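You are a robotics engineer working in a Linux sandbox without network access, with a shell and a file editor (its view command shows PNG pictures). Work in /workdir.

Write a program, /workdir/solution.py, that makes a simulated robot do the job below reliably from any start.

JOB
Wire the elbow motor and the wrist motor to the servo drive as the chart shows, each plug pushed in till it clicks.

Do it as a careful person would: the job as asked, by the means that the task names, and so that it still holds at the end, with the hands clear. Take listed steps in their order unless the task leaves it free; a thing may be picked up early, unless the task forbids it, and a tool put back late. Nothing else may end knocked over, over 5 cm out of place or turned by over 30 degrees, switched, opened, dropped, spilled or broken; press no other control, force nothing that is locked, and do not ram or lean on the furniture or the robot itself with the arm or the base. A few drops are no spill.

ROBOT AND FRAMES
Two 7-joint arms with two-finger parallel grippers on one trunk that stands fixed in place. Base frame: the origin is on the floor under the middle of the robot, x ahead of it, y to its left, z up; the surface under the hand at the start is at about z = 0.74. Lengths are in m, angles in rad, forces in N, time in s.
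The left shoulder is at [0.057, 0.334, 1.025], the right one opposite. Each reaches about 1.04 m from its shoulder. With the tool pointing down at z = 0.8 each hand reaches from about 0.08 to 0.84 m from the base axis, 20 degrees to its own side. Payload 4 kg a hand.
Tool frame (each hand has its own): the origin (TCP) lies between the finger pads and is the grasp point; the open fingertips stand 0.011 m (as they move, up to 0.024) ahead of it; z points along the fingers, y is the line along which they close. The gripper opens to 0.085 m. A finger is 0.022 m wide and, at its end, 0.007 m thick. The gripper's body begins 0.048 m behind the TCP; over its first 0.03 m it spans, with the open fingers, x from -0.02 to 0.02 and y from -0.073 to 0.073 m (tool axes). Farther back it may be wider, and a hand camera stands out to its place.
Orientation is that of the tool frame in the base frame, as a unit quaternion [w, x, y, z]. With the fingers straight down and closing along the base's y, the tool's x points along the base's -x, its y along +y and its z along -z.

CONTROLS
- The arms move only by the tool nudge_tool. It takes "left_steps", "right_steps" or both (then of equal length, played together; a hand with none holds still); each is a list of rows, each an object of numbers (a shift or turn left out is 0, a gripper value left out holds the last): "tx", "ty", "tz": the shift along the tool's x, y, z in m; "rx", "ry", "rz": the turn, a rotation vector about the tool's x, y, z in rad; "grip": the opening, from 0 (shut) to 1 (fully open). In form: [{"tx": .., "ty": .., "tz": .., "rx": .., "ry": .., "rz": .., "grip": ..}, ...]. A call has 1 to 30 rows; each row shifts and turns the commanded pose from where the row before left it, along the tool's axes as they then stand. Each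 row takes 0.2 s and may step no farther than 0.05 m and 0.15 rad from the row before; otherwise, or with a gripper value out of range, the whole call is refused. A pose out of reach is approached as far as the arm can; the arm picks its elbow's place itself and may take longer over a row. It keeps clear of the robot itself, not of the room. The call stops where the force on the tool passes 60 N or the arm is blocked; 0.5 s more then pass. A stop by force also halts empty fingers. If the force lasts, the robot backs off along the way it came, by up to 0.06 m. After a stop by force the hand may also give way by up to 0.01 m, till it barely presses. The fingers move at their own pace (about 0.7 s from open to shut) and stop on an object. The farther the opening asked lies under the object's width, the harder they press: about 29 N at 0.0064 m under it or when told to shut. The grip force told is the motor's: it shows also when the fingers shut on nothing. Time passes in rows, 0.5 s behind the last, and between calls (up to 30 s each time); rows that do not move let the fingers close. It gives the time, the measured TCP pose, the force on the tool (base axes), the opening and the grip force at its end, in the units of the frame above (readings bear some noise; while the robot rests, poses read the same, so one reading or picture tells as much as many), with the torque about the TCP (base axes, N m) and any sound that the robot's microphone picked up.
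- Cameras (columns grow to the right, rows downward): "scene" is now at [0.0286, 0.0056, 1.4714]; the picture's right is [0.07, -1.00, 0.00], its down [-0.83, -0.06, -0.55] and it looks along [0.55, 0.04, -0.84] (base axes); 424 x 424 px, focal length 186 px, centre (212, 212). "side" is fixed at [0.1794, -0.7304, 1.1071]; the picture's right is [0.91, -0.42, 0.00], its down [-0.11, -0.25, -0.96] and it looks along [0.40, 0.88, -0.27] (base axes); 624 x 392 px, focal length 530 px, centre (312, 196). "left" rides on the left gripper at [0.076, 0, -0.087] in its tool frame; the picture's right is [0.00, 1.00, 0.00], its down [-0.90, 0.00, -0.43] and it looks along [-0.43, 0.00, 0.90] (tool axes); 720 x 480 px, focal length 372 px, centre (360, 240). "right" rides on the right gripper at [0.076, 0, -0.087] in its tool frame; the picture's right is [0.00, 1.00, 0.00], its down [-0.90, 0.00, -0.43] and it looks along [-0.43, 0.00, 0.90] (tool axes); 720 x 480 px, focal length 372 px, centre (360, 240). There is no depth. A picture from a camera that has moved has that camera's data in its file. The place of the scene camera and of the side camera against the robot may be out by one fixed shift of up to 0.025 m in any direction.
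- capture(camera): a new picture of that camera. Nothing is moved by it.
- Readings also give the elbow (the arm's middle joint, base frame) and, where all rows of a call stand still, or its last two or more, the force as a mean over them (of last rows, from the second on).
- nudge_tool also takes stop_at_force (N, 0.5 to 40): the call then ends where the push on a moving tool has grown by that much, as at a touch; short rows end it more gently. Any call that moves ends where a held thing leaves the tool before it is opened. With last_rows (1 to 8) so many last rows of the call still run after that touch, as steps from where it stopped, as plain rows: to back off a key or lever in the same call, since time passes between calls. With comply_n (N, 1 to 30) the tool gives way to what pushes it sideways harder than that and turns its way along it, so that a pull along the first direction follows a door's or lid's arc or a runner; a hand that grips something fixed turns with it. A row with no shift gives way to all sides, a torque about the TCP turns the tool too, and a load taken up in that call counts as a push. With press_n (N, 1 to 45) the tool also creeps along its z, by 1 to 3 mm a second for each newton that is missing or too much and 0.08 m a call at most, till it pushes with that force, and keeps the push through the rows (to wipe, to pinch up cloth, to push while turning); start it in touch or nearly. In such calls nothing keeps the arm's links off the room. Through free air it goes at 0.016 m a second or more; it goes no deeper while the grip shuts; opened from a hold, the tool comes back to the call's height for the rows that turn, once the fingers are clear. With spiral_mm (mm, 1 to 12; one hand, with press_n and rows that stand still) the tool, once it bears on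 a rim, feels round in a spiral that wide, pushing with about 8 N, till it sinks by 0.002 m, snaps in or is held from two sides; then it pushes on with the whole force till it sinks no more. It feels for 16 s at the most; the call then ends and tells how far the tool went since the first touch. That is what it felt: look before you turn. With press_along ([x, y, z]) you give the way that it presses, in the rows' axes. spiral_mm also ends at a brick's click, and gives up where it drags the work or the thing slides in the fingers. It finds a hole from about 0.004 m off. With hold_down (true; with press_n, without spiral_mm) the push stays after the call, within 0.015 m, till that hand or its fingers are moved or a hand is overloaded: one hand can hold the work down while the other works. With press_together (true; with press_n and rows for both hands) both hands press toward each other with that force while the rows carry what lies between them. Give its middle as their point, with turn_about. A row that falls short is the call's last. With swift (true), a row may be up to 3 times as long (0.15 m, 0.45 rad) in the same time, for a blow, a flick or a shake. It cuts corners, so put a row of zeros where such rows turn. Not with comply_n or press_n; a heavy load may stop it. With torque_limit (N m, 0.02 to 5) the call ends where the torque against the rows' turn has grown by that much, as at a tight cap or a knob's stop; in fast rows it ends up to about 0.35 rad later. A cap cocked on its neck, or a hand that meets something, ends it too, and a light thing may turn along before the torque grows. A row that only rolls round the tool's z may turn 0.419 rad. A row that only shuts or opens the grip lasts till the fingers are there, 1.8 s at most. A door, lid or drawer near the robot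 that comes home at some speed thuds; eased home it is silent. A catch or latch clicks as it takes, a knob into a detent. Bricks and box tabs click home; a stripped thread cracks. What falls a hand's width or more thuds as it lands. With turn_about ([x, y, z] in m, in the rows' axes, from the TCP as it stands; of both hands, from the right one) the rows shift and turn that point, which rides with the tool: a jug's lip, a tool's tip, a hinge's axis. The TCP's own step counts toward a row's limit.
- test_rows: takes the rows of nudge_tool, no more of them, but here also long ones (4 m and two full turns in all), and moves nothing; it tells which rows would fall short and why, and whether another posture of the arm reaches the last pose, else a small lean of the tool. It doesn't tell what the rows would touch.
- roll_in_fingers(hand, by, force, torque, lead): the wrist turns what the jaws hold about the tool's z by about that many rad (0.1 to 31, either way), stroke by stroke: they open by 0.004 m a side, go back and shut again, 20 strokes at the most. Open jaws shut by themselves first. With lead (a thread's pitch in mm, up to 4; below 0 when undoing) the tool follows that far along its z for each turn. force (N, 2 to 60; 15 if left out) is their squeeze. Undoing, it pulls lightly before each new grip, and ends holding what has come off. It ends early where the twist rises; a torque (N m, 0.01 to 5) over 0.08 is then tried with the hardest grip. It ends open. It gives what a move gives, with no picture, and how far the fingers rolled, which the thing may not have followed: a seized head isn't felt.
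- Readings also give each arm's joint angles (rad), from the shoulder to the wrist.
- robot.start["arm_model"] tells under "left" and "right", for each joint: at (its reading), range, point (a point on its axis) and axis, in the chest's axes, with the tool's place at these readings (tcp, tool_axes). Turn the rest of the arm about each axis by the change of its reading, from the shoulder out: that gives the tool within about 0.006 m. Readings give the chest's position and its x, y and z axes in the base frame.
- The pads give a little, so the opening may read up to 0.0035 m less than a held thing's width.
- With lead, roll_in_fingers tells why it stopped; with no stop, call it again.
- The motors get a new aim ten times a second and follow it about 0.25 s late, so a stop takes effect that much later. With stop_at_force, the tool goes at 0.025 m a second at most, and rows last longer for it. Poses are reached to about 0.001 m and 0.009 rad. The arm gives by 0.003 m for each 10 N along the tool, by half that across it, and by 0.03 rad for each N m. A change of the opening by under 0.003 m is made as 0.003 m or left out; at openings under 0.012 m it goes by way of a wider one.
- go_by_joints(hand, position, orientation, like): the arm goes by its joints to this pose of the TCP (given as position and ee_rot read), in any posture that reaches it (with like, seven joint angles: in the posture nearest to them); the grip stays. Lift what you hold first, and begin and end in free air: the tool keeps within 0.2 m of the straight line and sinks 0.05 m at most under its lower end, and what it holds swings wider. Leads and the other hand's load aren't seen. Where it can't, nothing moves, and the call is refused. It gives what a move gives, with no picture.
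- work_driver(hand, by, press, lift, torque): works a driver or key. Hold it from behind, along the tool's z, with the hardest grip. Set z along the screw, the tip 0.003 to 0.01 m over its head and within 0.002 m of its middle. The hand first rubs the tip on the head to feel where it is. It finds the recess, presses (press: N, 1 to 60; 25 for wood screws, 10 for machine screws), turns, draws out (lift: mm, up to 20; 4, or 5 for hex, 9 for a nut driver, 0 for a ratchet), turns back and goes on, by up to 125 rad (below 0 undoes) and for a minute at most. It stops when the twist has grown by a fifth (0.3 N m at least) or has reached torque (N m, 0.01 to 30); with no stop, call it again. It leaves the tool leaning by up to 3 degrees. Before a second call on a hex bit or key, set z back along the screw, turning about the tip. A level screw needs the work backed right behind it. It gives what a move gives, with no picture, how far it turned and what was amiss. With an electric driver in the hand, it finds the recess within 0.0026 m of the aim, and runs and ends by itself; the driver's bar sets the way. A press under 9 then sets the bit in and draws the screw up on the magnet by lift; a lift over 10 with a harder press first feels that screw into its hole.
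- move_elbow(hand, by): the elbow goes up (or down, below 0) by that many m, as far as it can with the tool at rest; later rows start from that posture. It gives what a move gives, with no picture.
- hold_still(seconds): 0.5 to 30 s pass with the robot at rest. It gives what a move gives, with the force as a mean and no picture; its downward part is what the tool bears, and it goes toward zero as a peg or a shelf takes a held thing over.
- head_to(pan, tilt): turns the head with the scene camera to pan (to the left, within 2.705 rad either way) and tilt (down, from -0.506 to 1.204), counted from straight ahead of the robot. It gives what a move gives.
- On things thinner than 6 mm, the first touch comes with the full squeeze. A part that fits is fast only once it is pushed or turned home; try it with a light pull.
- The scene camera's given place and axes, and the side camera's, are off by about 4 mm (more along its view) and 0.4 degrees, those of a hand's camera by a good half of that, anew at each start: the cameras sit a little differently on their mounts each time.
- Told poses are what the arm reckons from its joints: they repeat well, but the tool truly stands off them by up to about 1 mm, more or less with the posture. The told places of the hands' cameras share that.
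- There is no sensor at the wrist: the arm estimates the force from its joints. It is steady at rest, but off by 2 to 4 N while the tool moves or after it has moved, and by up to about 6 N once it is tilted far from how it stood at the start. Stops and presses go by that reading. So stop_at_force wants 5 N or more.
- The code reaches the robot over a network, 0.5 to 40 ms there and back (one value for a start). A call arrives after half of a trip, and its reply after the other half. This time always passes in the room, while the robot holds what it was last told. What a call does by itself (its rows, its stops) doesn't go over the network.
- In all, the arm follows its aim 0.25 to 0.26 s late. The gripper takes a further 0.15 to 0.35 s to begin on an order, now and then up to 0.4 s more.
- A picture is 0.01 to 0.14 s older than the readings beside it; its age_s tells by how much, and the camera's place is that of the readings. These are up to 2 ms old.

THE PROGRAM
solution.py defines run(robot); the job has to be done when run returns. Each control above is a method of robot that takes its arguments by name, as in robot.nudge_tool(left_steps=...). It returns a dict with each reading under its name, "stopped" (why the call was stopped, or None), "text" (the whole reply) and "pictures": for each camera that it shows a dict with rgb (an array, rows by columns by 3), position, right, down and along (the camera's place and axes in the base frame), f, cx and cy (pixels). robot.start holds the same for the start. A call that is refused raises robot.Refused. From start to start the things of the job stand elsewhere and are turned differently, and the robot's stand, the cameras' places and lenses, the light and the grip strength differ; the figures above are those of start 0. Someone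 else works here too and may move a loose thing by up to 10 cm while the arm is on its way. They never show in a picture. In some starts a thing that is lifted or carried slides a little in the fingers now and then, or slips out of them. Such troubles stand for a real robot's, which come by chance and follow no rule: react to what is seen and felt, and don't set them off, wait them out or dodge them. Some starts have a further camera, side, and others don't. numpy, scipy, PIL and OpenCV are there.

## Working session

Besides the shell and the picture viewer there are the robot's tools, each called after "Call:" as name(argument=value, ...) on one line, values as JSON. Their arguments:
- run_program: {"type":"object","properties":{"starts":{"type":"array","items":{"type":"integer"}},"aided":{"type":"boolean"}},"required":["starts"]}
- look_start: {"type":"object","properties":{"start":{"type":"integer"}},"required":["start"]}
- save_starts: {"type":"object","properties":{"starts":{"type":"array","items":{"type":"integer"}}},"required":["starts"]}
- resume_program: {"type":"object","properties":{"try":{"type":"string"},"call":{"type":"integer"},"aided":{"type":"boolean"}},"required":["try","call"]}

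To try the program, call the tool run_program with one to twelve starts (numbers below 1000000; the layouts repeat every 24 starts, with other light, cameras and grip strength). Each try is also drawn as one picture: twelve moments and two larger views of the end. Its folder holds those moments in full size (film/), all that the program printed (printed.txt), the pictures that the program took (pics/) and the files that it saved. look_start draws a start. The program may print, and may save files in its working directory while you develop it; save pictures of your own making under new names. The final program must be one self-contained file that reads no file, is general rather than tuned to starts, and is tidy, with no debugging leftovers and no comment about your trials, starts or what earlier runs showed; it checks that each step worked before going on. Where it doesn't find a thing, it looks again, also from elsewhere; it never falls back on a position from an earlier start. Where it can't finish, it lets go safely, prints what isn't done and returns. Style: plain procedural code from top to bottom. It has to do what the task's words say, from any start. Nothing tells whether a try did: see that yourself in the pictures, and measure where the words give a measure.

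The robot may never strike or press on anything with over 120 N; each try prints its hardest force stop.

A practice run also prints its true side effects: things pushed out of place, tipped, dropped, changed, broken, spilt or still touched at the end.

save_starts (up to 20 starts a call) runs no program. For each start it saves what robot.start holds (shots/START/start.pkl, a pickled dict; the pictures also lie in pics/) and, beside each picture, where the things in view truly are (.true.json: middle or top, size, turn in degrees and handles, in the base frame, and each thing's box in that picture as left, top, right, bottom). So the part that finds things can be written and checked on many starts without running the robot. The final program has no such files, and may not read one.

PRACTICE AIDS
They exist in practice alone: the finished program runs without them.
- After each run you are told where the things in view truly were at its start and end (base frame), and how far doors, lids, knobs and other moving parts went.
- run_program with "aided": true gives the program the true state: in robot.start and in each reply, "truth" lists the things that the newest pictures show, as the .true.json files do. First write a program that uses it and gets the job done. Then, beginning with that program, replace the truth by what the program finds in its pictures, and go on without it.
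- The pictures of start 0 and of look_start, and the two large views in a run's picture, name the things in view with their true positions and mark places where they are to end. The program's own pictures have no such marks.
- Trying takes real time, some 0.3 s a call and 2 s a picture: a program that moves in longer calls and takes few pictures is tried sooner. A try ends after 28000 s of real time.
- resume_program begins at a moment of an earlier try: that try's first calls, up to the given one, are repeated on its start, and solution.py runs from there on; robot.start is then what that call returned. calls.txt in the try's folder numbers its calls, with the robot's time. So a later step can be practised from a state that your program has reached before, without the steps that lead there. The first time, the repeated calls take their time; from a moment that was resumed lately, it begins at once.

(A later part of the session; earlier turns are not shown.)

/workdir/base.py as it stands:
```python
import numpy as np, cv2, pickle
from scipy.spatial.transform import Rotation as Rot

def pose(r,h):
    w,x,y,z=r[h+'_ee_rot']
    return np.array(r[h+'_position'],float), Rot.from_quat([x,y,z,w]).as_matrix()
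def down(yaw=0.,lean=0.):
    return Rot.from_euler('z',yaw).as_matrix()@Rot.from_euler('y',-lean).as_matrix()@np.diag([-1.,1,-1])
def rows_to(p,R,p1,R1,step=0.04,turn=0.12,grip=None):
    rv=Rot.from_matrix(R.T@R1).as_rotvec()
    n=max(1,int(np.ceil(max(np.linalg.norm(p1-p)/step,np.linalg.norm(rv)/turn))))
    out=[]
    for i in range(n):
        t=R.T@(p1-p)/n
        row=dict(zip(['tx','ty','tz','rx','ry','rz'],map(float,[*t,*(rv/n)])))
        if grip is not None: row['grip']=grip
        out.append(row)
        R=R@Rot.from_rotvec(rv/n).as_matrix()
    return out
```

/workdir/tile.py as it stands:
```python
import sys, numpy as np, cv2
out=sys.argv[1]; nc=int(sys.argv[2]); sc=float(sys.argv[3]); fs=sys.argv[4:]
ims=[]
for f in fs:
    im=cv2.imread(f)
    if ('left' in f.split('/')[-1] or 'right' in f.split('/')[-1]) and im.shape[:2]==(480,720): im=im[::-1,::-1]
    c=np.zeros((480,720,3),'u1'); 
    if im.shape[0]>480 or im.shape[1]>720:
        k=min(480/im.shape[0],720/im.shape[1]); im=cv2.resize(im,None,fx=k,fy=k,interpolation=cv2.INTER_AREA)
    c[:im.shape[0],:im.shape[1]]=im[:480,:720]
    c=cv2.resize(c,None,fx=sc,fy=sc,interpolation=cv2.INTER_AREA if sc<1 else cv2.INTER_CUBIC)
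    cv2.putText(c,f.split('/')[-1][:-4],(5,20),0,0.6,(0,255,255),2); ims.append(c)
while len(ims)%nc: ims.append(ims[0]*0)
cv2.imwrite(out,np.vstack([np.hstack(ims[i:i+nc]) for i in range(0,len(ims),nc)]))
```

View /workdir/v/a.png

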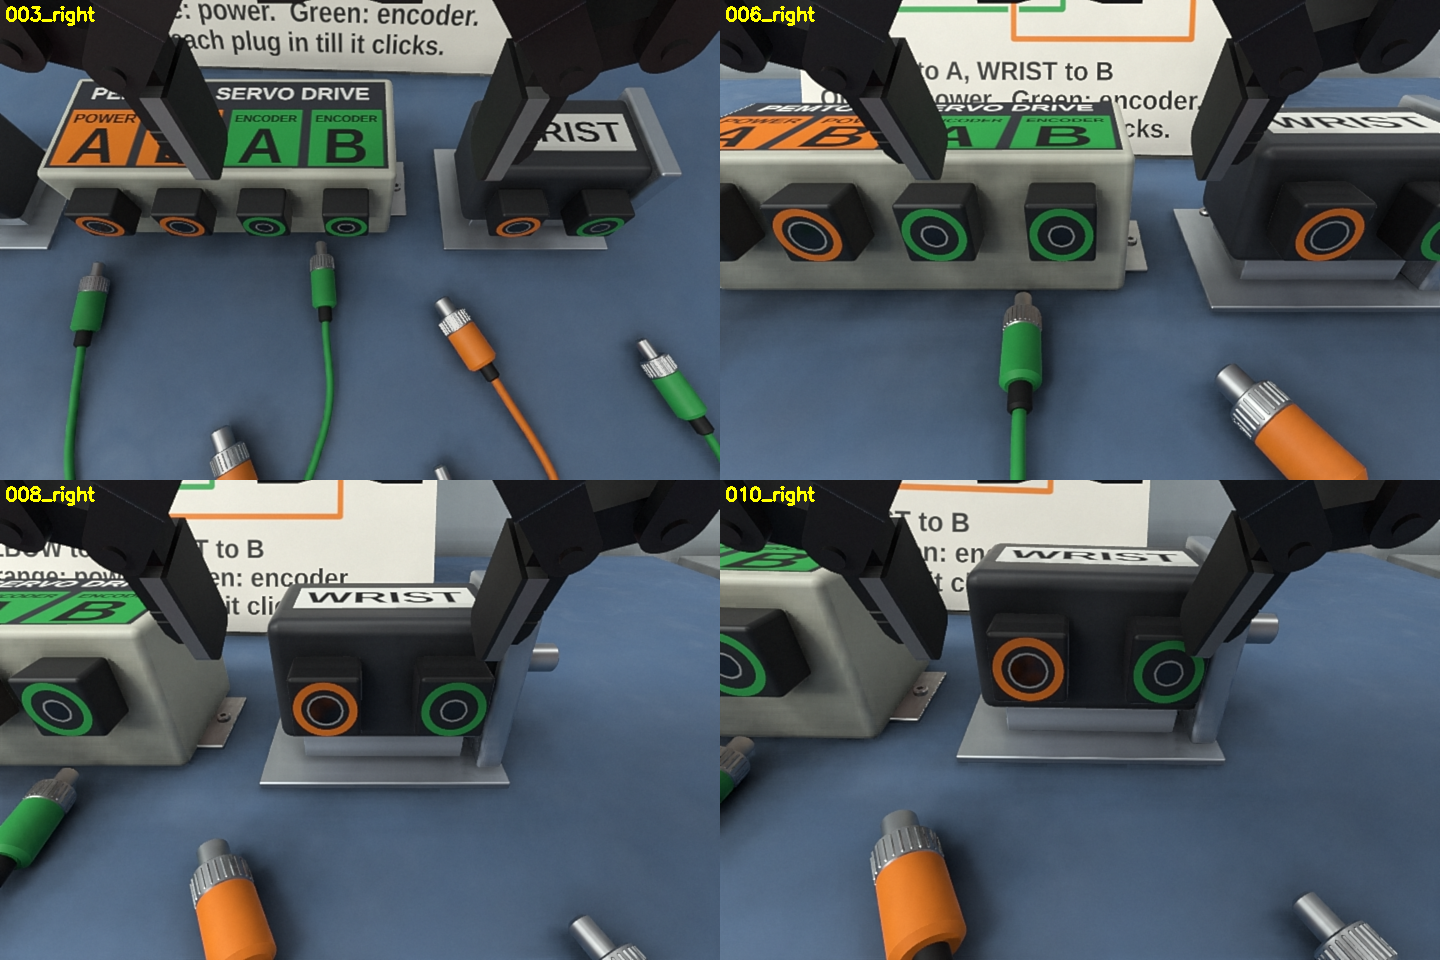

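View /workdir/v/b.png

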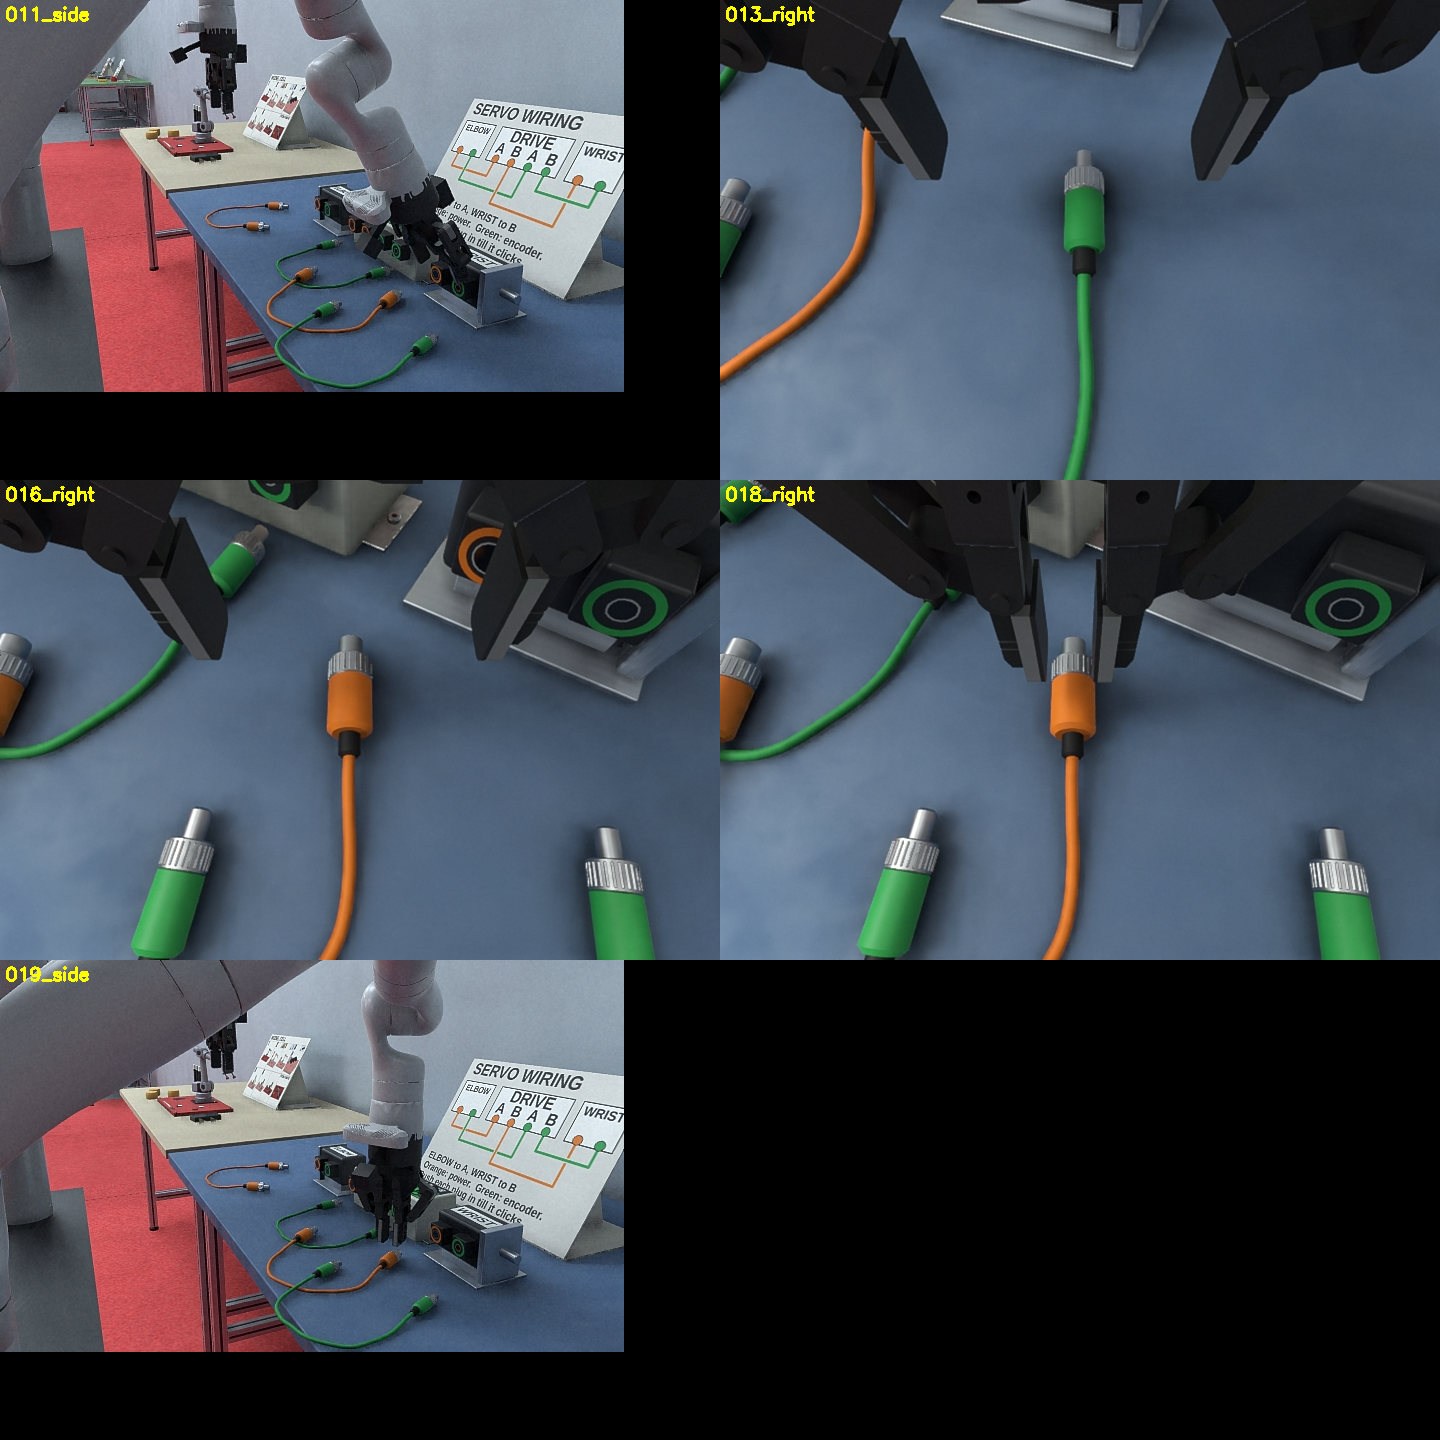

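```bash
cd /workdir; sed -n 60,110p runs/003_start0/printed.txt | grep -E "right_(pos|wrist|mom)|err|stop"; cat > meas.py <<'E'
import pickle, numpy as np, cv2
L=pickle.load(open('runs/003_start0/log.pkl','rb'))
P=[list(q['pictures'].values())[0] for q in L]
def ray(p,u,v):
    d=p['along']+(u-p['cx'])/p['f']*p['right']+(v-p['cy'])/p['f']*p['down']; return d/np.linalg.norm(d)
def tri(obs):
    A=0;b=0
    for p,u,v in obs:
        d=ray(p,719.5-u,479.5-v); M=np.eye(3)-np.outer(d,d); A=A+M;b=b+M@p['position']
    x=np.linalg.solve(A,b)
    return x.round(4),[round(np.linalg.norm(np.cross(x-p['position'],ray(p,719.5-u,479.5-v))),4) for p,u,v in obs]
print('oB',tri([(P[0],182,227),(P[1],807-720,235)]))
print('gA',tri([(P[0],264,227),(P[1],933-720,235)]))
print('gB',tri([(P[0],345,227),(P[1],1060-720,235),(P[2],57,708-480)]))
print('Wo',tri([(P[0],519,227),(P[1],1330-720,234),(P[2],325,708-480),(P[3],1027-720,669-480)]))
print('Wg',tri([(P[0],600,227),(P[2],454,710-480),(P[3],1168-720,671-480)]))
print(L[0]['truth'][-1], L[0]['taken'])
for i,c in enumerate([(3,(380,230,480,350)),(3,(230,230,330,350)),(7,(300,180,440,360)),(5,(290,180,430,360))]):
    im=P[c[0]]['rgb'][c[1][1]:c[1][3],c[1][0]:c[1][2]][::-1,::-1,::-1]
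    cv2.imwrite(f'v/c{i}.png',cv2.resize(im,None,fx=4,fy=4,interpolation=cv2.INTER_CUBIC))
E
python3 meas.py; python3 tile.py v/a.png 2 1 v/c[0-3].png
```

```text
taken ['stopped', 'text', 'taken', 'truth', 'pictures']
err [-0.0008 -0.0008 -0.0008] [0.00436835 0.00304804 0.00094775] []
right_position: [0.6192, -0.1608, 0.8292]
right_wrist_force: [-2.5, 1.4, -0.6]
right_moment: [-0.06, -0.44, -0.04]
taken ['stopped', 'text', 'taken', 'truth', 'pictures']
err [ 0.0019 -0.0049  0.0106] [-0.02861886  0.00548308  0.00111403] []
right_position: [0.6219, -0.1649, 0.8106]
right_wrist_force: [-6.5, -5.4, 16.9]
right_moment: [-0.67, -0.33, -0.25]
oB (array([0.6258, 0.0541, 0.7909]), [np.float64(0.0008), np.float64(0.0008)])
gA (array([0.6253, 0.0059, 0.7913]), [np.float64(0.0005), np.float64(0.0005)])
gB (array([ 0.629 , -0.0421,  0.7881]), [np.float64(0.0021), np.float64(0.0006), np.float64(0.0019)])
Wo (array([ 0.6285, -0.1465,  0.7884]), [np.float64(0.0019), np.float64(0.001), np.float64(0.0012), np.float64(0.0006)])
Wg (array([ 0.6271, -0.1954,  0.7888]), [np.float64(0.0016), np.float64(0.001), np.float64(0.0007)])
{'name': 'wiring chart', 'centre': [0.912, -0.017, 0.873], 'size': [0.42, 0.193, 0.265], 'yaw': -92.0, 'tilt': 0, 'foot_top_z': [0.74, 1.005]} 
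```

View /workdir/v/a.png

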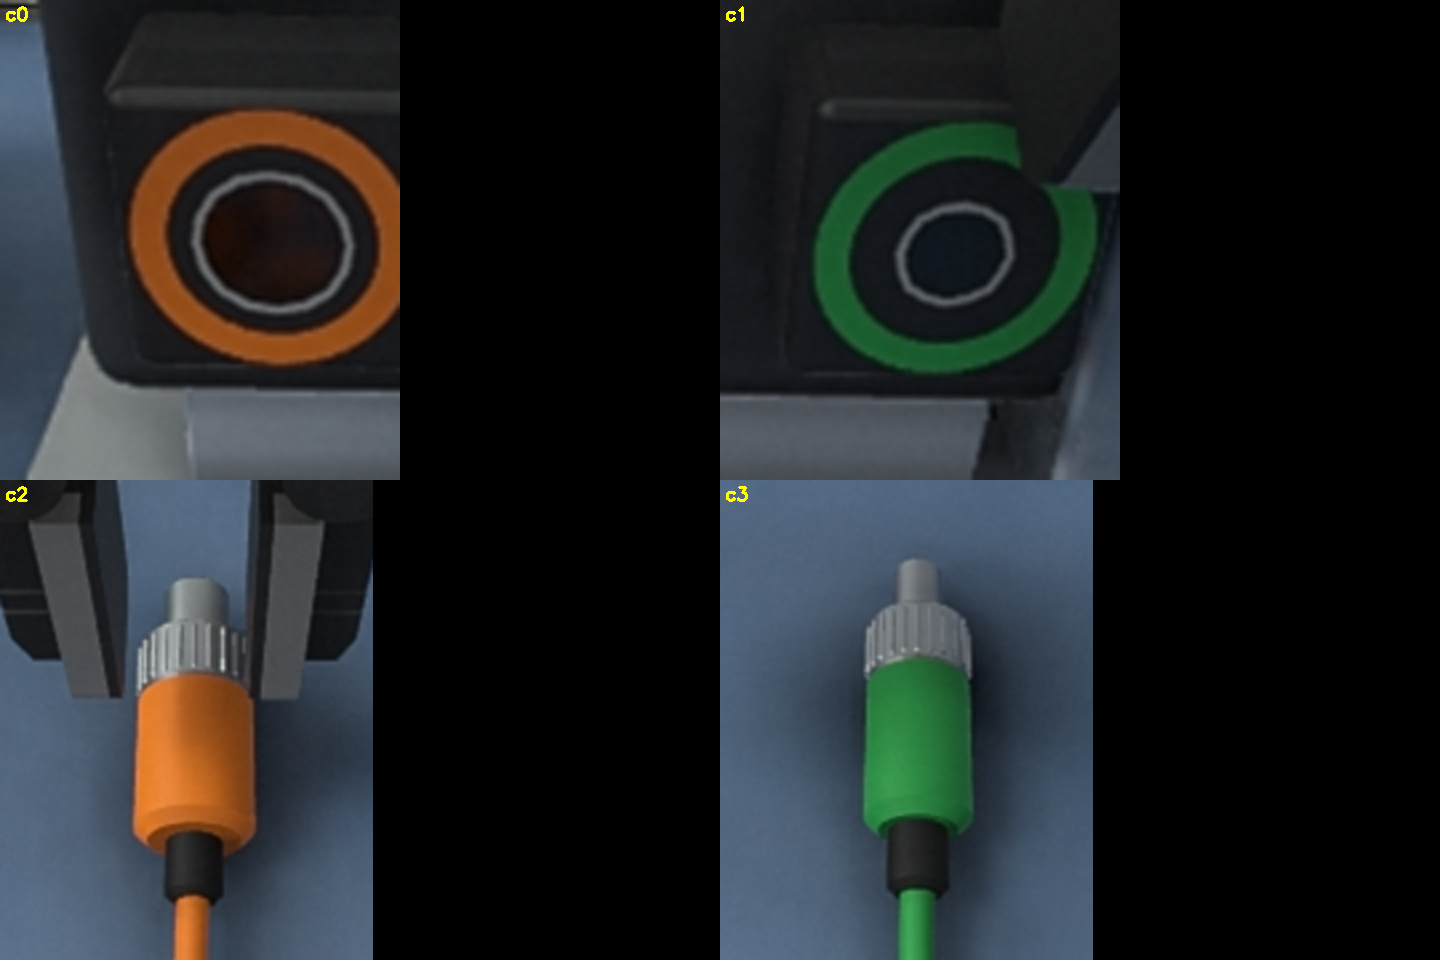

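```bash
cd /workdir; cat >> meas.py <<'E'
print()
def onz(p,u,v,z):
    d=ray(p,u,v); return p['position']+d*(z-p['position'][2])/d[2]
# rectify plugs at top / axis height
for k,(i,c,yaw,r) in enumerate([(5,(0.539,-0.245),22,0.008),(6,(0.566,-0.122),30,0.0095),(6,(0.469,-0.109),22,0.008),(6,(0.539,-0.245),22,0.008)]):
    p=P[i]; a=np.array([np.cos(np.radians(yaw)),np.sin(np.radians(yaw)),0]); b=np.array([-a[1],a[0],0])
    s,t=np.meshgrid(np.arange(-450,450)*1e-4,np.arange(150,-150,-1)*1e-4)
    X=np.array([*c,0.74+r])+s[...,None]*a+t[...,None]*b-p['position']
    z=X@p['along']; im=cv2.remap(p['rgb'][...,::-1],(p['cx']-.5+p['f']*(X@p['right'])/z).astype('f4'),(p['cy']-.5+p['f']*(X@p['down'])/z).astype('f4'),cv2.INTER_CUBIC)
    for x in range(0,900,50): cv2.line(im,(x,0),(x,20),(0,255,255),1); cv2.putText(im,str((x-450)//10),(x,35),0,.4,(0,255,255))
    for y in range(0,300,50): cv2.line(im,(0,y),(20,y),(0,255,255),1)
    cv2.imwrite(f'v/c{k}.png',im)
cv2.imwrite('v/a.png',np.vstack([cv2.imread(f'v/c{k}.png') for k in range(4)]))
E
python3 meas.py >/dev/null
cat >> base.py <<'E'
class Dev:
    def __init__(s,robot):
        s.robot=robot; s.r=robot.start; s.log=[]
        s.cmd={h:pose(s.r,h) for h in ('left','right')}
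    def show(s,h,tag=''):
        r=s.r
        extra=[l for l in r['text'].split('\n') if not l.startswith(('left','right','chest','head','t:'))]
        print(tag,r['t'],h,r[h+'_position'],'F',r[h+'_wrist_force'],'M',r[h+'_moment'],'w',r[h+'_gripper_width'],r[h+'_grasp_force'],r['stopped'],extra,{k:v for k,v in r.items() if not k.startswith(('left','right','chest','head','t','stopped','pictures'))})
    def go(s,h,p1,R1=None,grip=None,step=0.04,**k):
        p,R=s.cmd[h]; p1=np.array(p1,float)
        if R1 is None: R1=R
        s.r=s.robot.nudge_tool(**{h+'_steps':rows_to(p,R,p1,R1,step=step,grip=grip)},**k)
        s.cmd[h]=(p1,R1) if not s.r['stopped'] else pose(s.r,h)
        p,R=pose(s.r,h)
        s.show(h,f'go err {((p-p1)*1000).round(1)} {Rot.from_matrix(R@R1.T).as_rotvec().round(3)}')
    def grip(s,h,g):
        s.r=s.robot.nudge_tool(**{h+'_steps':[{'grip':g}]}); s.show(h,'grip')
    def cap(s,c):
        q=s.robot.capture(camera=c); s.log.append((s.r,q))
        if 'truth' in q: print('   truth',[(t['name'][0],t['centre'],t['yaw'],t['tilt']) for t in q['truth'] if 'plug' in t['name']])
        return q
    def save(s): pickle.dump(s.log,open('log.pkl','wb'))
E
cat base.py > solution.py; cat >> solution.py <<'E'
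def run(robot):
    d=Dev(robot); h='right'
    d.go('left',[0.45,0.35,1.0],down())
    a=np.array([np.cos(.38),np.sin(.38),0]); c=np.array([0.539,-0.245,0])-0.006*a
    d.go(h,c+[0,0,0.80],down(0.38),grip=0.4)
    d.go(h,c+[0,0,0.755],step=0.01,stop_at_force=6)
    z=d.r['right_position'][2]
    d.go(h,c+[0,0,z+0.003]); d.cap(h)
    d.grip(h,0); d.cap(h)
    z=d.r['right_position'][2]
    d.go(h,c+[0,0,z+0.041]); d.cap(h); d.cap('side')
    d.go(h,[0.58,-0.1945,z+0.041],down()); d.cap(h); d.cap('side')
    for x in (0.588,0.592,0.596,0.600,0.603,0.606,0.609,0.612,0.615):
        d.go(h,[x,-0.1945,z+0.041],down())
        if x in (0.588,0.6,0.615): d.cap(h)
        if d.r['right_wrist_force'][0]<-30: break
    d.cap('side')
    d.grip(h,0.4); d.cap(h)
    d.go(h,[0.58,-0.1945,0.9],down()); d.cap(h); d.cap('side')
    d.save()
E
```

```text
(no output)
```

Call:
run_program(starts=[0], aided=true)

```text
start 0: the program ran to its end; ended at 19 s after 28 calls; force stops 0; side effects: none; picture: runs/004_start0/film.png
truly, at the start (base frame, m): orange lead middle [0.465, 0.404, 0.744]; orange plug middle [0.589, 0.408, 0.749], turned -127.0 degrees; orange plug middle [0.495, 0.283, 0.749], turned -127.0 degrees; green lead middle [0.501, 0.04, 0.743]; green plug middle [0.589, 0.127, 0.748], turned -84.0 degrees; green plug middle [0.605, -0.028, 0.748], turned -84.0 degrees; orange lead middle [0.444, -0.101, 0.744]; orange plug middle [0.489, 0.014, 0.749], turned -60.0 degrees; orange plug middle [0.566, -0.122, 0.749], turned -60.0 degrees; green lead middle [0.415, -0.215, 0.744]; green plug middle [0.469, -0.109, 0.749], turned -68.0 degrees; green plug middle [0.539, -0.245, 0.748], turned -68.0 degrees
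truly, at the end (base frame, m): orange lead middle [0.465, 0.404, 0.744]; orange plug middle [0.589, 0.408, 0.749], turned -127.0 degrees; orange plug middle [0.495, 0.283, 0.749], turned -127.0 degrees; green lead middle [0.501, 0.04, 0.743]; green plug middle [0.589, 0.127, 0.748], turned -84.0 degrees; green plug middle [0.605, -0.028, 0.748], turned -84.0 degrees; orange lead middle [0.444, -0.101, 0.744]; orange plug middle [0.489, 0.014, 0.749], turned -60.0 degrees; orange plug middle [0.566, -0.122, 0.749], turned -60.0 degrees; green lead middle [0.453, -0.208, 0.744]; green plug middle [0.455, -0.087, 0.749], turned -44.0 degrees; green plug middle [0.581, -0.19, 0.748], turned -45.0 degrees; wiring chart middle [0.912, -0.017, 0.873], turned -92.0 degrees
6.9, -1.1, 6.1] M [-0.25, 0.16, 0.04] w 0.0161 29.3 None [] {}
   truth [('o', [0.589, 0.408, 0.749], -127.0, 90), ('o', [0.495, 0.283, 0.749], -127.0, 90), ('g', [0.589, 0.127, 0.748], -84.0, 90), ('g', [0.605, -0.028, 0.748], -84.0, 90), ('o', [0.489, 0.014, 0.749], -60.0, 90), ('o', [0.566, -0.122, 0.749], -60.0, 90), ('g', [0.468, -0.106, 0.748], -67.0, 88), ('g', [0.596, -0.194, 0.788], -90.0, 89)]
go err [-11.9  -0.3  -0.6] [-0.006  0.02   0.006] 14.4 right [0.5911, -0.1948, 0.8061] F [-22.6, -1.3, 7.1] M [-0.31, 0.05, 0.04] w 0.0161 28.7 None [] {}
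go err [-14.4  -0.2  -1.1] [-0.008  0.026  0.006] 15.1 right [0.5916, -0.1947, 0.8056] F [-28.7, -1.9, 9.3] M [-0.27, 0.12, -0.07] w 0.0161 29.1 None [] {}
go err [-17.   -0.4  -1.7] [-0.008  0.036  0.01 ] 15.8 right [0.592, -0.1949, 0.805] F [-32.7, -1.6, 10.3] M [-0.47, 0.1, -0.12] w 0.0161 28.6 None [] {}
   truth [('o', [0.589, 0.408, 0.749], -127.0, 90), ('o', [0.495, 0.283, 0.749], -127.0, 90), ('g', [0.589, 0.127, 0.748], -84.0, 90), ('g', [0.605, -0.028, 0.748], -84.0, 90), ('o', [0.489, 0.014, 0.749], -60.0, 90), ('o', [0.566, -0.122, 0.749], -60.0, 90), ('g', [0.468, -0.106, 0.748], -67.0, 88), ('g', [0.596, -0.194, 0.788], -90.0, 91)]
grip 18.0 right [0.5921, -0.1949, 0.8048] F [-1.7, 2.6, 2.3] M [-0.32, -0.44, 0.02] w 0.0345 0.0 None [] {}
   truth [('o', [0.589, 0.408, 0.749], -127.0, 90), ('o', [0.495, 0.283, 0.749], -127.0, 90), ('g', [0.589, 0.127, 0.748], -84.0, 90), ('g', [0.605, -0.028, 0.748], -84.0, 90), ('o', [0.489, 0.014, 0.749], -60.0, 90), ('o', [0.566, -0.122, 0.749], -60.0, 90), ('g', [0.455, -0.087, 0.749], -44.0, 88), ('g', [0.581, -0.19, 0.748], -45.0, 90)]
go err [-0.4 -1.3  0.2] [ 0.006 -0.006  0.002] 19.1 right [0.5796, -0.1958, 0.9002] F [1.5, 0.3, 1.5] M [-0.11, 0.0, 0.13] w 0.0345 0.2 None [] {}
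   truth [('o', [0.589, 0.408, 0.749], -127.0, 90), ('o', [0.495, 0.283, 0.749], -127.0, 90), ('g', [0.589, 0.127, 0.748], -84.0, 90), ('g', [0.605, -0.028, 0.748], -84.0, 90), ('o', [0.489, 0.014, 0.749], -60.0, 90), ('o', [0.566, -0.122, 0.749], -60.0, 90), ('g', [0.455, -0.087, 0.749], -44.0, 88), ('g', [0.581, -0.19, 0.748], -45.0, 90)]
   truth [('o', [0.589, 0.408, 0.749], -127.0, 90), ('o', [0.495, 0.283, 0.749], -127.0, 90), ('g', [0.589, 0.127, 0.748], -84.0, 90), ('g', [0.605, -0.028, 0.748], -84.0, 90), ('o', [0.489, 0.014, 0.749], -60.0, 90), ('o', [0.566, -0.122, 0.749], -60.0, 90), ('g', [0.455, -0.087, 0.749], -44.0, 88), ('g', [0.581, -0.19, 0.748], -45.0, 90)]
```

View /workdir/v/a.png

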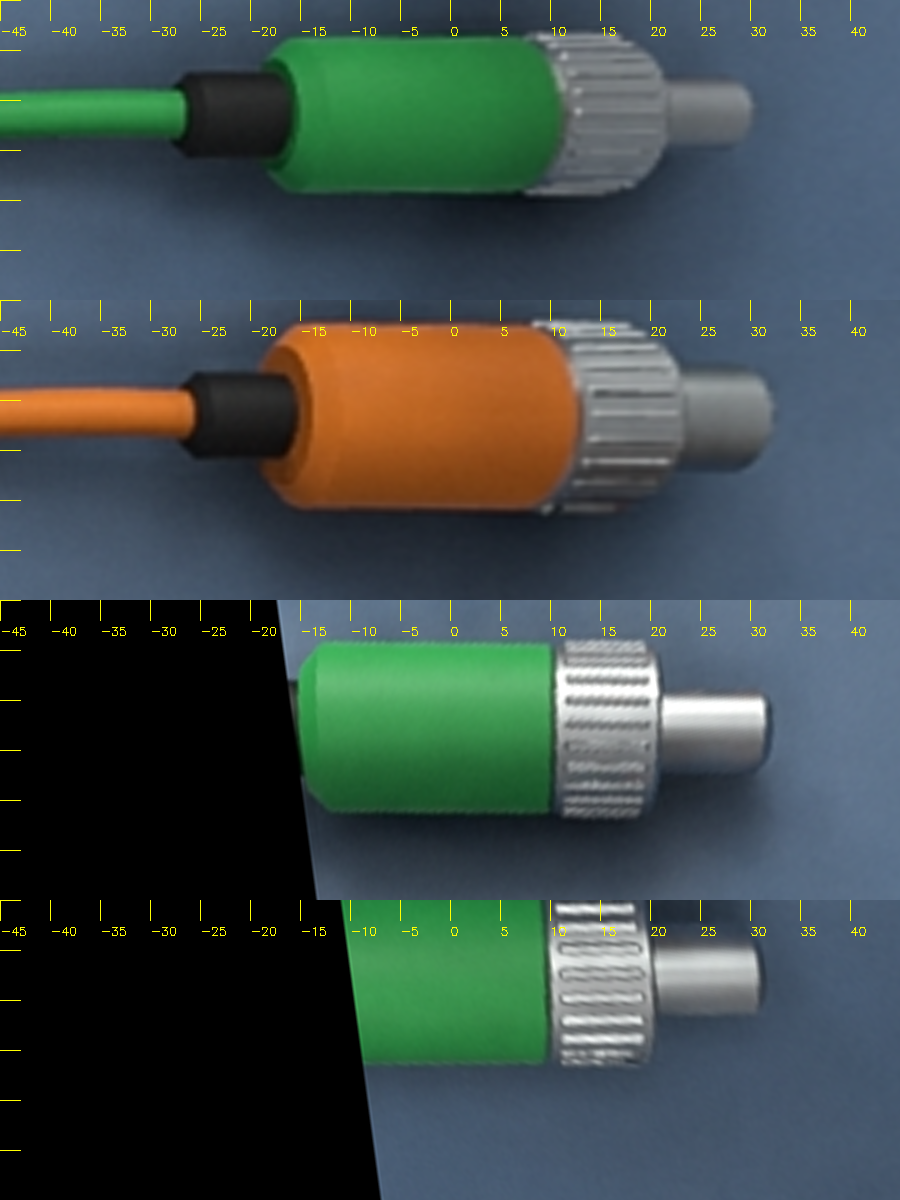

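```bash
cd /workdir; grep -v truth runs/004_start0/printed.txt | cut -c1-200; grep truth runs/004_start0/printed.txt | rev | cut -c1-90 | rev; ls runs/004_start0/pics/*.png | grep -v 000_ | xargs -n1 basename | tr '\n' ' '; python3 tile.py v/a.png 3 0.75 $(ls runs/004_start0/pics/*.png | grep -v 000_ | tail -n +2| head -12)
```

```text
go err [ 0.1  0.3 -0.4] [-0.004  0.004  0.004] 1.6 left [0.4501, 0.3503, 0.9996] F [0.5, -1.2, 1.4] M [0.0, -0.1, -0.06] w 0.0851 0.1 None [] {}
go err [-0.3  0.3 -0.9] [-0.     0.002 -0.002] 3.9 right [0.5331, -0.2469, 0.7991] F [0.3, -0.7, 0.5] M [0.02, 0.08, 0.28] w 0.0345 0.1 None [] {}
go err [-0.1  0.7  7.7] [-0.     0.002 -0.006] 6.2 right [0.5333, -0.2465, 0.7627] F [0.6, 0.8, 3.0] M [-0.14, 0.09, 0.18] w 0.0345 0.0 stopped in row 5 (right hand): the force on the tool changed by 
go err [ 0.1 -0.7  0.2] [-0.002 -0.002  0.   ] 7.0 right [0.5335, -0.2479, 0.7659] F [0.2, 0.2, 0.6] M [-0.1, 0.17, 0.2] w 0.0345 0.0 None [] {}
grip 8.1 right [0.5335, -0.2479, 0.7657] F [0.7, -0.1, 0.4] M [0.06, 0.15, 0.1] w 0.0161 28.8 None [] {}
go err [-0.  -0.9  0.2] [-0.002 -0.002  0.01 ] 9.1 right [0.5334, -0.2481, 0.8069] F [0.4, -0.1, 2.4] M [-0.17, 0.09, 0.09] w 0.0161 28.9 None [] {}
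go err [-0.4 -1.1 -0.7] [-0.002 -0.006  0.01 ] 10.5 right [0.5796, -0.1956, 0.806] F [-1.4, -1.5, 0.0] M [0.07, -0.3, 0.14] w 0.0161 28.8 None [] {}
go err [-0.4 -0.6 -0.2] [ 0.    -0.006  0.006] 11.4 right [0.5876, -0.1951, 0.8065] F [-0.7, 1.4, 0.7] M [-0.22, -0.29, 0.04] w 0.0161 28.8 None [] {}
go err [-1.5 -0.8 -0.1] [-0.002 -0.002  0.002] 12.2 right [0.5905, -0.1953, 0.8066] F [-2.3, 0.6, 0.8] M [-0.25, 0.17, 0.13] w 0.0161 28.4 None [] {}
go err [-5.4 -0.5 -0.5] [-0.002  0.004  0.004] 12.9 right [0.5906, -0.195, 0.8062] F [-9.7, -0.4, 3.4] M [-0.25, 0.13, -0.01] w 0.0161 28.8 None [] {}
go err [-9.3 -0.5 -0.3] [-0.004  0.012  0.006] 13.6 right [0.5907, -0.195, 0.8064] F [-16.9, -1.1, 6.1] M [-0.25, 0.16, 0.04] w 0.0161 29.3 None [] {}
go err [-11.9  -0.3  -0.6] [-0.006  0.02   0.006] 14.4 right [0.5911, -0.1948, 0.8061] F [-22.6, -1.3, 7.1] M [-0.31, 0.05, 0.04] w 0.0161 28.7 None [] {}
go err [-14.4  -0.2  -1.1] [-0.008  0.026  0.006] 15.1 right [0.5916, -0.1947, 0.8056] F [-28.7, -1.9, 9.3] M [-0.27, 0.12, -0.07] w 0.0161 29.1 None [] {}
go err [-17.   -0.4  -1.7] [-0.008  0.036  0.01 ] 15.8 right [0.592, -0.1949, 0.805] F [-32.7, -1.6, 10.3] M [-0.47, 0.1, -0.12] w 0.0161 28.6 None [] {}
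grip 18.0 right [0.5921, -0.1949, 0.8048] F [-1.7, 2.6, 2.3] M [-0.32, -0.44, 0.02] w 0.0345 0.0 None [] {}
go err [-0.4 -1.3  0.2] [ 0.006 -0.006  0.002] 19.1 right [0.5796, -0.1958, 0.9002] F [1.5, 0.3, 1.5] M [-0.11, 0.0, 0.13] w 0.0345 0.2 None [] {}
006_right.png 008_right.png 010_right.png 011_side.png 013_right.png 014_side.png 017_right.png 021_right.png 025_side.png 028_right.png 030_right.png 031_side.png bash: rev: command not found
bash: rev: command not found
```

View /workdir/v/a.png

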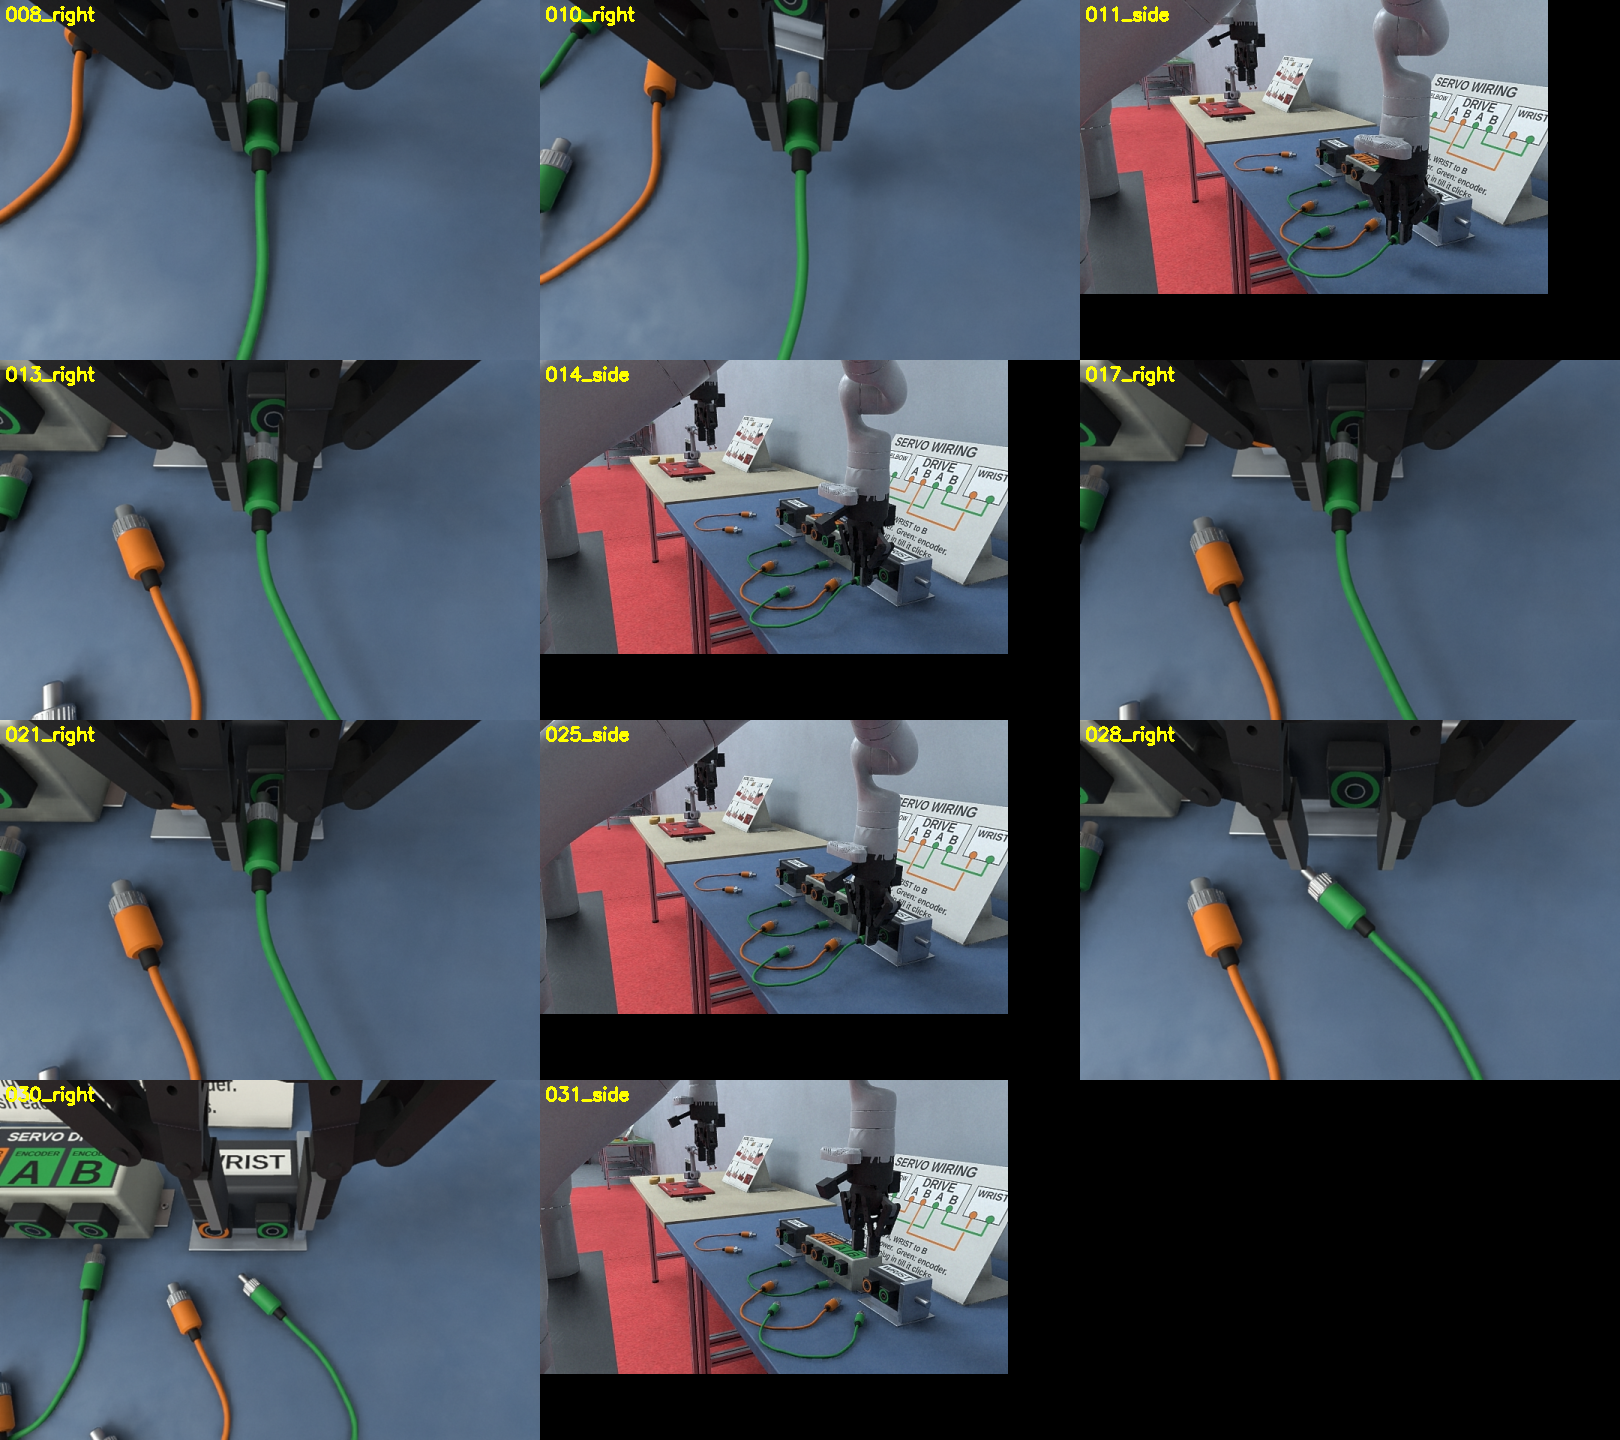

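```bash
cd /workdir; cat base.py > solution.py; cat >> solution.py <<'E'
def run(robot):
    d=Dev(robot); h='right'
    d.go('left',[0.45,0.35,1.0],down())
    a=np.array([np.cos(.38),np.sin(.38),0]); c=np.array([0.539,-0.245,0])-0.006*a
    d.go(h,c+[0,0,0.80],down(0.38),grip=0.4)
    z=0.7657
    d.go(h,c+[0,0,z],step=0.01)
    d.grip(h,0)
    d.go(h,c+[0,0,z+0.041])
    d.go(h,[0.58,-0.1945,z+0.041],down())
    for y,dz in [(-0.1955,0.042),(-0.1965,0.042),(-0.1975,0.042),(-0.1985,0.042),(-0.1985,0.043),(-0.1985,0.044)]:
        d.go(h,[0.586,y,z+dz],down()); d.cap(h)
        d.go(h,[0.594,y,z+dz],down())
        if d.r['right_position'][0]>0.5925: break
    for x in (0.597,0.600,0.603,0.606,0.609,0.612,0.615,0.618):
        d.go(h,[x,y,z+dz],down())
        if x in (0.6,0.606,0.612): d.cap(h)
        if d.r['right_wrist_force'][0]<-30: break
    print(d.r['text'])
    d.go(h,[0.598,y,z+dz],down())
    d.go(h,[0.595,y,z+dz],down())
    d.go(h,[0.601,y,z+dz],down())
    d.grip(h,0.4); d.cap(h)
    d.go(h,[0.58,-0.1945,0.9],down()); d.cap(h); d.cap('side')
    d.save()
E
```

```text
(no output)
```

Call:
run_program(starts=[0], aided=true)

```text
start 0: the program ran to its end; ended at 26 s after 39 calls; force stops 0; side effects: none; picture: runs/005_start0/film.png
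truly, at the start (base frame, m): orange lead middle [0.465, 0.404, 0.744]; orange plug middle [0.589, 0.408, 0.749], turned -127.0 degrees; orange plug middle [0.495, 0.283, 0.749], turned -127.0 degrees; green lead middle [0.501, 0.04, 0.743]; green plug middle [0.589, 0.127, 0.748], turned -84.0 degrees; green plug middle [0.605, -0.028, 0.748], turned -84.0 degrees; orange lead middle [0.444, -0.101, 0.744]; orange plug middle [0.489, 0.014, 0.749], turned -60.0 degrees; orange plug middle [0.566, -0.122, 0.749], turned -60.0 degrees; green lead middle [0.415, -0.215, 0.744]; green plug middle [0.469, -0.109, 0.749], turned -68.0 degrees; green plug middle [0.539, -0.245, 0.748], turned -68.0 degrees
truly, at the end (base frame, m): orange lead middle [0.465, 0.404, 0.744]; orange plug middle [0.589, 0.408, 0.749], turned -127.0 degrees; orange plug middle [0.495, 0.283, 0.749], turned -127.0 degrees; green lead middle [0.501, 0.04, 0.743]; green plug middle [0.589, 0.127, 0.748], turned -84.0 degrees; green plug middle [0.605, -0.028, 0.748], turned -84.0 degrees; orange lead middle [0.444, -0.101, 0.744]; orange plug middle [0.489, 0.014, 0.749], turned -60.0 degrees; orange plug middle [0.566, -0.122, 0.749], turned -60.0 degrees; green lead middle [0.451, -0.21, 0.744]; green plug middle [0.456, -0.087, 0.749], turned -45.0 degrees; green plug middle [0.58, -0.198, 0.748], turned -48.0 degrees; wiring chart middle [0.912, -0.017, 0.873], turned -92.0 degrees
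, -0.002, 1.0, -0.001]
left_wrist_force: [0.7, -0.9, 0.9]
left_moment: [0.29, 0.05, -0.12]
left_gripper_width: 0.0851
left_grasp_force: 0.0
left_joint angles: [-0.771, 0.408, -1.0, 1.707, 0.36, 1.229, 2.822]
left_elbow: [0.17, 0.4491, 1.4129]
right_position: [0.5922, -0.1985, 0.8063]
right_ee_rot: [-0.02, -0.004, 1.0, -0.003]
right_wrist_force: [-31.1, -2.7, 8.3]
right_moment: [-0.51, 0.34, 0.11]
right_gripper_width: 0.0156
right_grasp_force: 28.2
right_joint angles: [-0.12, 0.963, -0.709, 1.372, 0.641, 1.086, 2.456]
right_elbow: [0.4, -0.3782, 1.268]
right joints allow a turn about the tool's z of: [6.283, -0.873]
chest position: [-0.0008, 0.0001, 1.0249]
chest axes: [[1.0, 0.0, 0.0008], [0.0, 1.0, 0.0001], [-0.0008, -0.0001, 1.0]]
head pan, tilt: [0.066, 0.99]
go err [-6.   0.3 -4.2] [0.    0.02  0.006] 21.9 right [0.592, -0.1982, 0.8055] F [-9.7, 2.1, 0.0] M [-0.45, 0.18, 0.08] w 0.0156 28.9 None [] {}
go err [-3.2  0.1 -3.1] [0.    0.014 0.004] 22.6 right [0.5918, -0.1984, 0.8066] F [-6.0, 2.8, -0.8] M [-0.43, 0.28, 0.0] w 0.0156 29.0 None [] {}
go err [-9.1  0.1 -2.8] [-0.002  0.022  0.006] 23.3 right [0.5919, -0.1984, 0.8069] F [-15.3, 0.9, 2.8] M [-0.37, 0.32, 0.04] w 0.0156 29.2 None [] {}
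grip 24.9 right [0.5919, -0.1982, 0.8067] F [-0.3, 2.4, 1.5] M [-0.35, 0.14, 0.08] w 0.0345 0.1 None [] {}
   truth [('o', [0.589, 0.408, 0.749], -127.0, 90), ('o', [0.495, 0.283, 0.749], -127.0, 90), ('g', [0.589, 0.127, 0.748], -84.0, 90), ('g', [0.605, -0.028, 0.748], -84.0, 90), ('o', [0.489, 0.014, 0.749], -60.0, 90), ('o', [0.566, -0.122, 0.749], -60.0, 90), ('g', [0.456, -0.087, 0.749], -45.0, 88), ('g', [0.58, -0.198, 0.748], -48.0, 90)]
go err [-0.2 -0.4  0.4] [ 0.     0.    -0.004] 26.0 right [0.5798, -0.1949, 0.9004] F [0.2, 0.5, 0.4] M [-0.15, 0.0, 0.06] w 0.0345 0.0 None [] {}
   truth [('o', [0.589, 0.408, 0.749], -127.0, 90), ('o', [0.495, 0.283, 0.749], -127.0, 90), ('g', [0.589, 0.127, 0.748], -84.0, 90), ('g', [0.605, -0.028, 0.748], -84.0, 90), ('o', [0.489, 0.014, 0.749], -60.0, 90), ('o', [0.566, -0.122, 0.749], -60.0, 90), ('g', [0.456, -0.087, 0.749], -45.0, 88), ('g', [0.58, -0.198, 0.748], -48.0, 90)]
   truth [('o', [0.589, 0.408, 0.749], -127.0, 90), ('o', [0.495, 0.283, 0.749], -127.0, 90), ('g', [0.589, 0.127, 0.748], -84.0, 90), ('g', [0.605, -0.028, 0.748], -84.0, 90), ('o', [0.489, 0.014, 0.749], -60.0, 90), ('o', [0.566, -0.122, 0.749], -60.0, 90), ('g', [0.456, -0.087, 0.749], -45.0, 88), ('g', [0.58, -0.198, 0.748], -48.0, 90)]
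```

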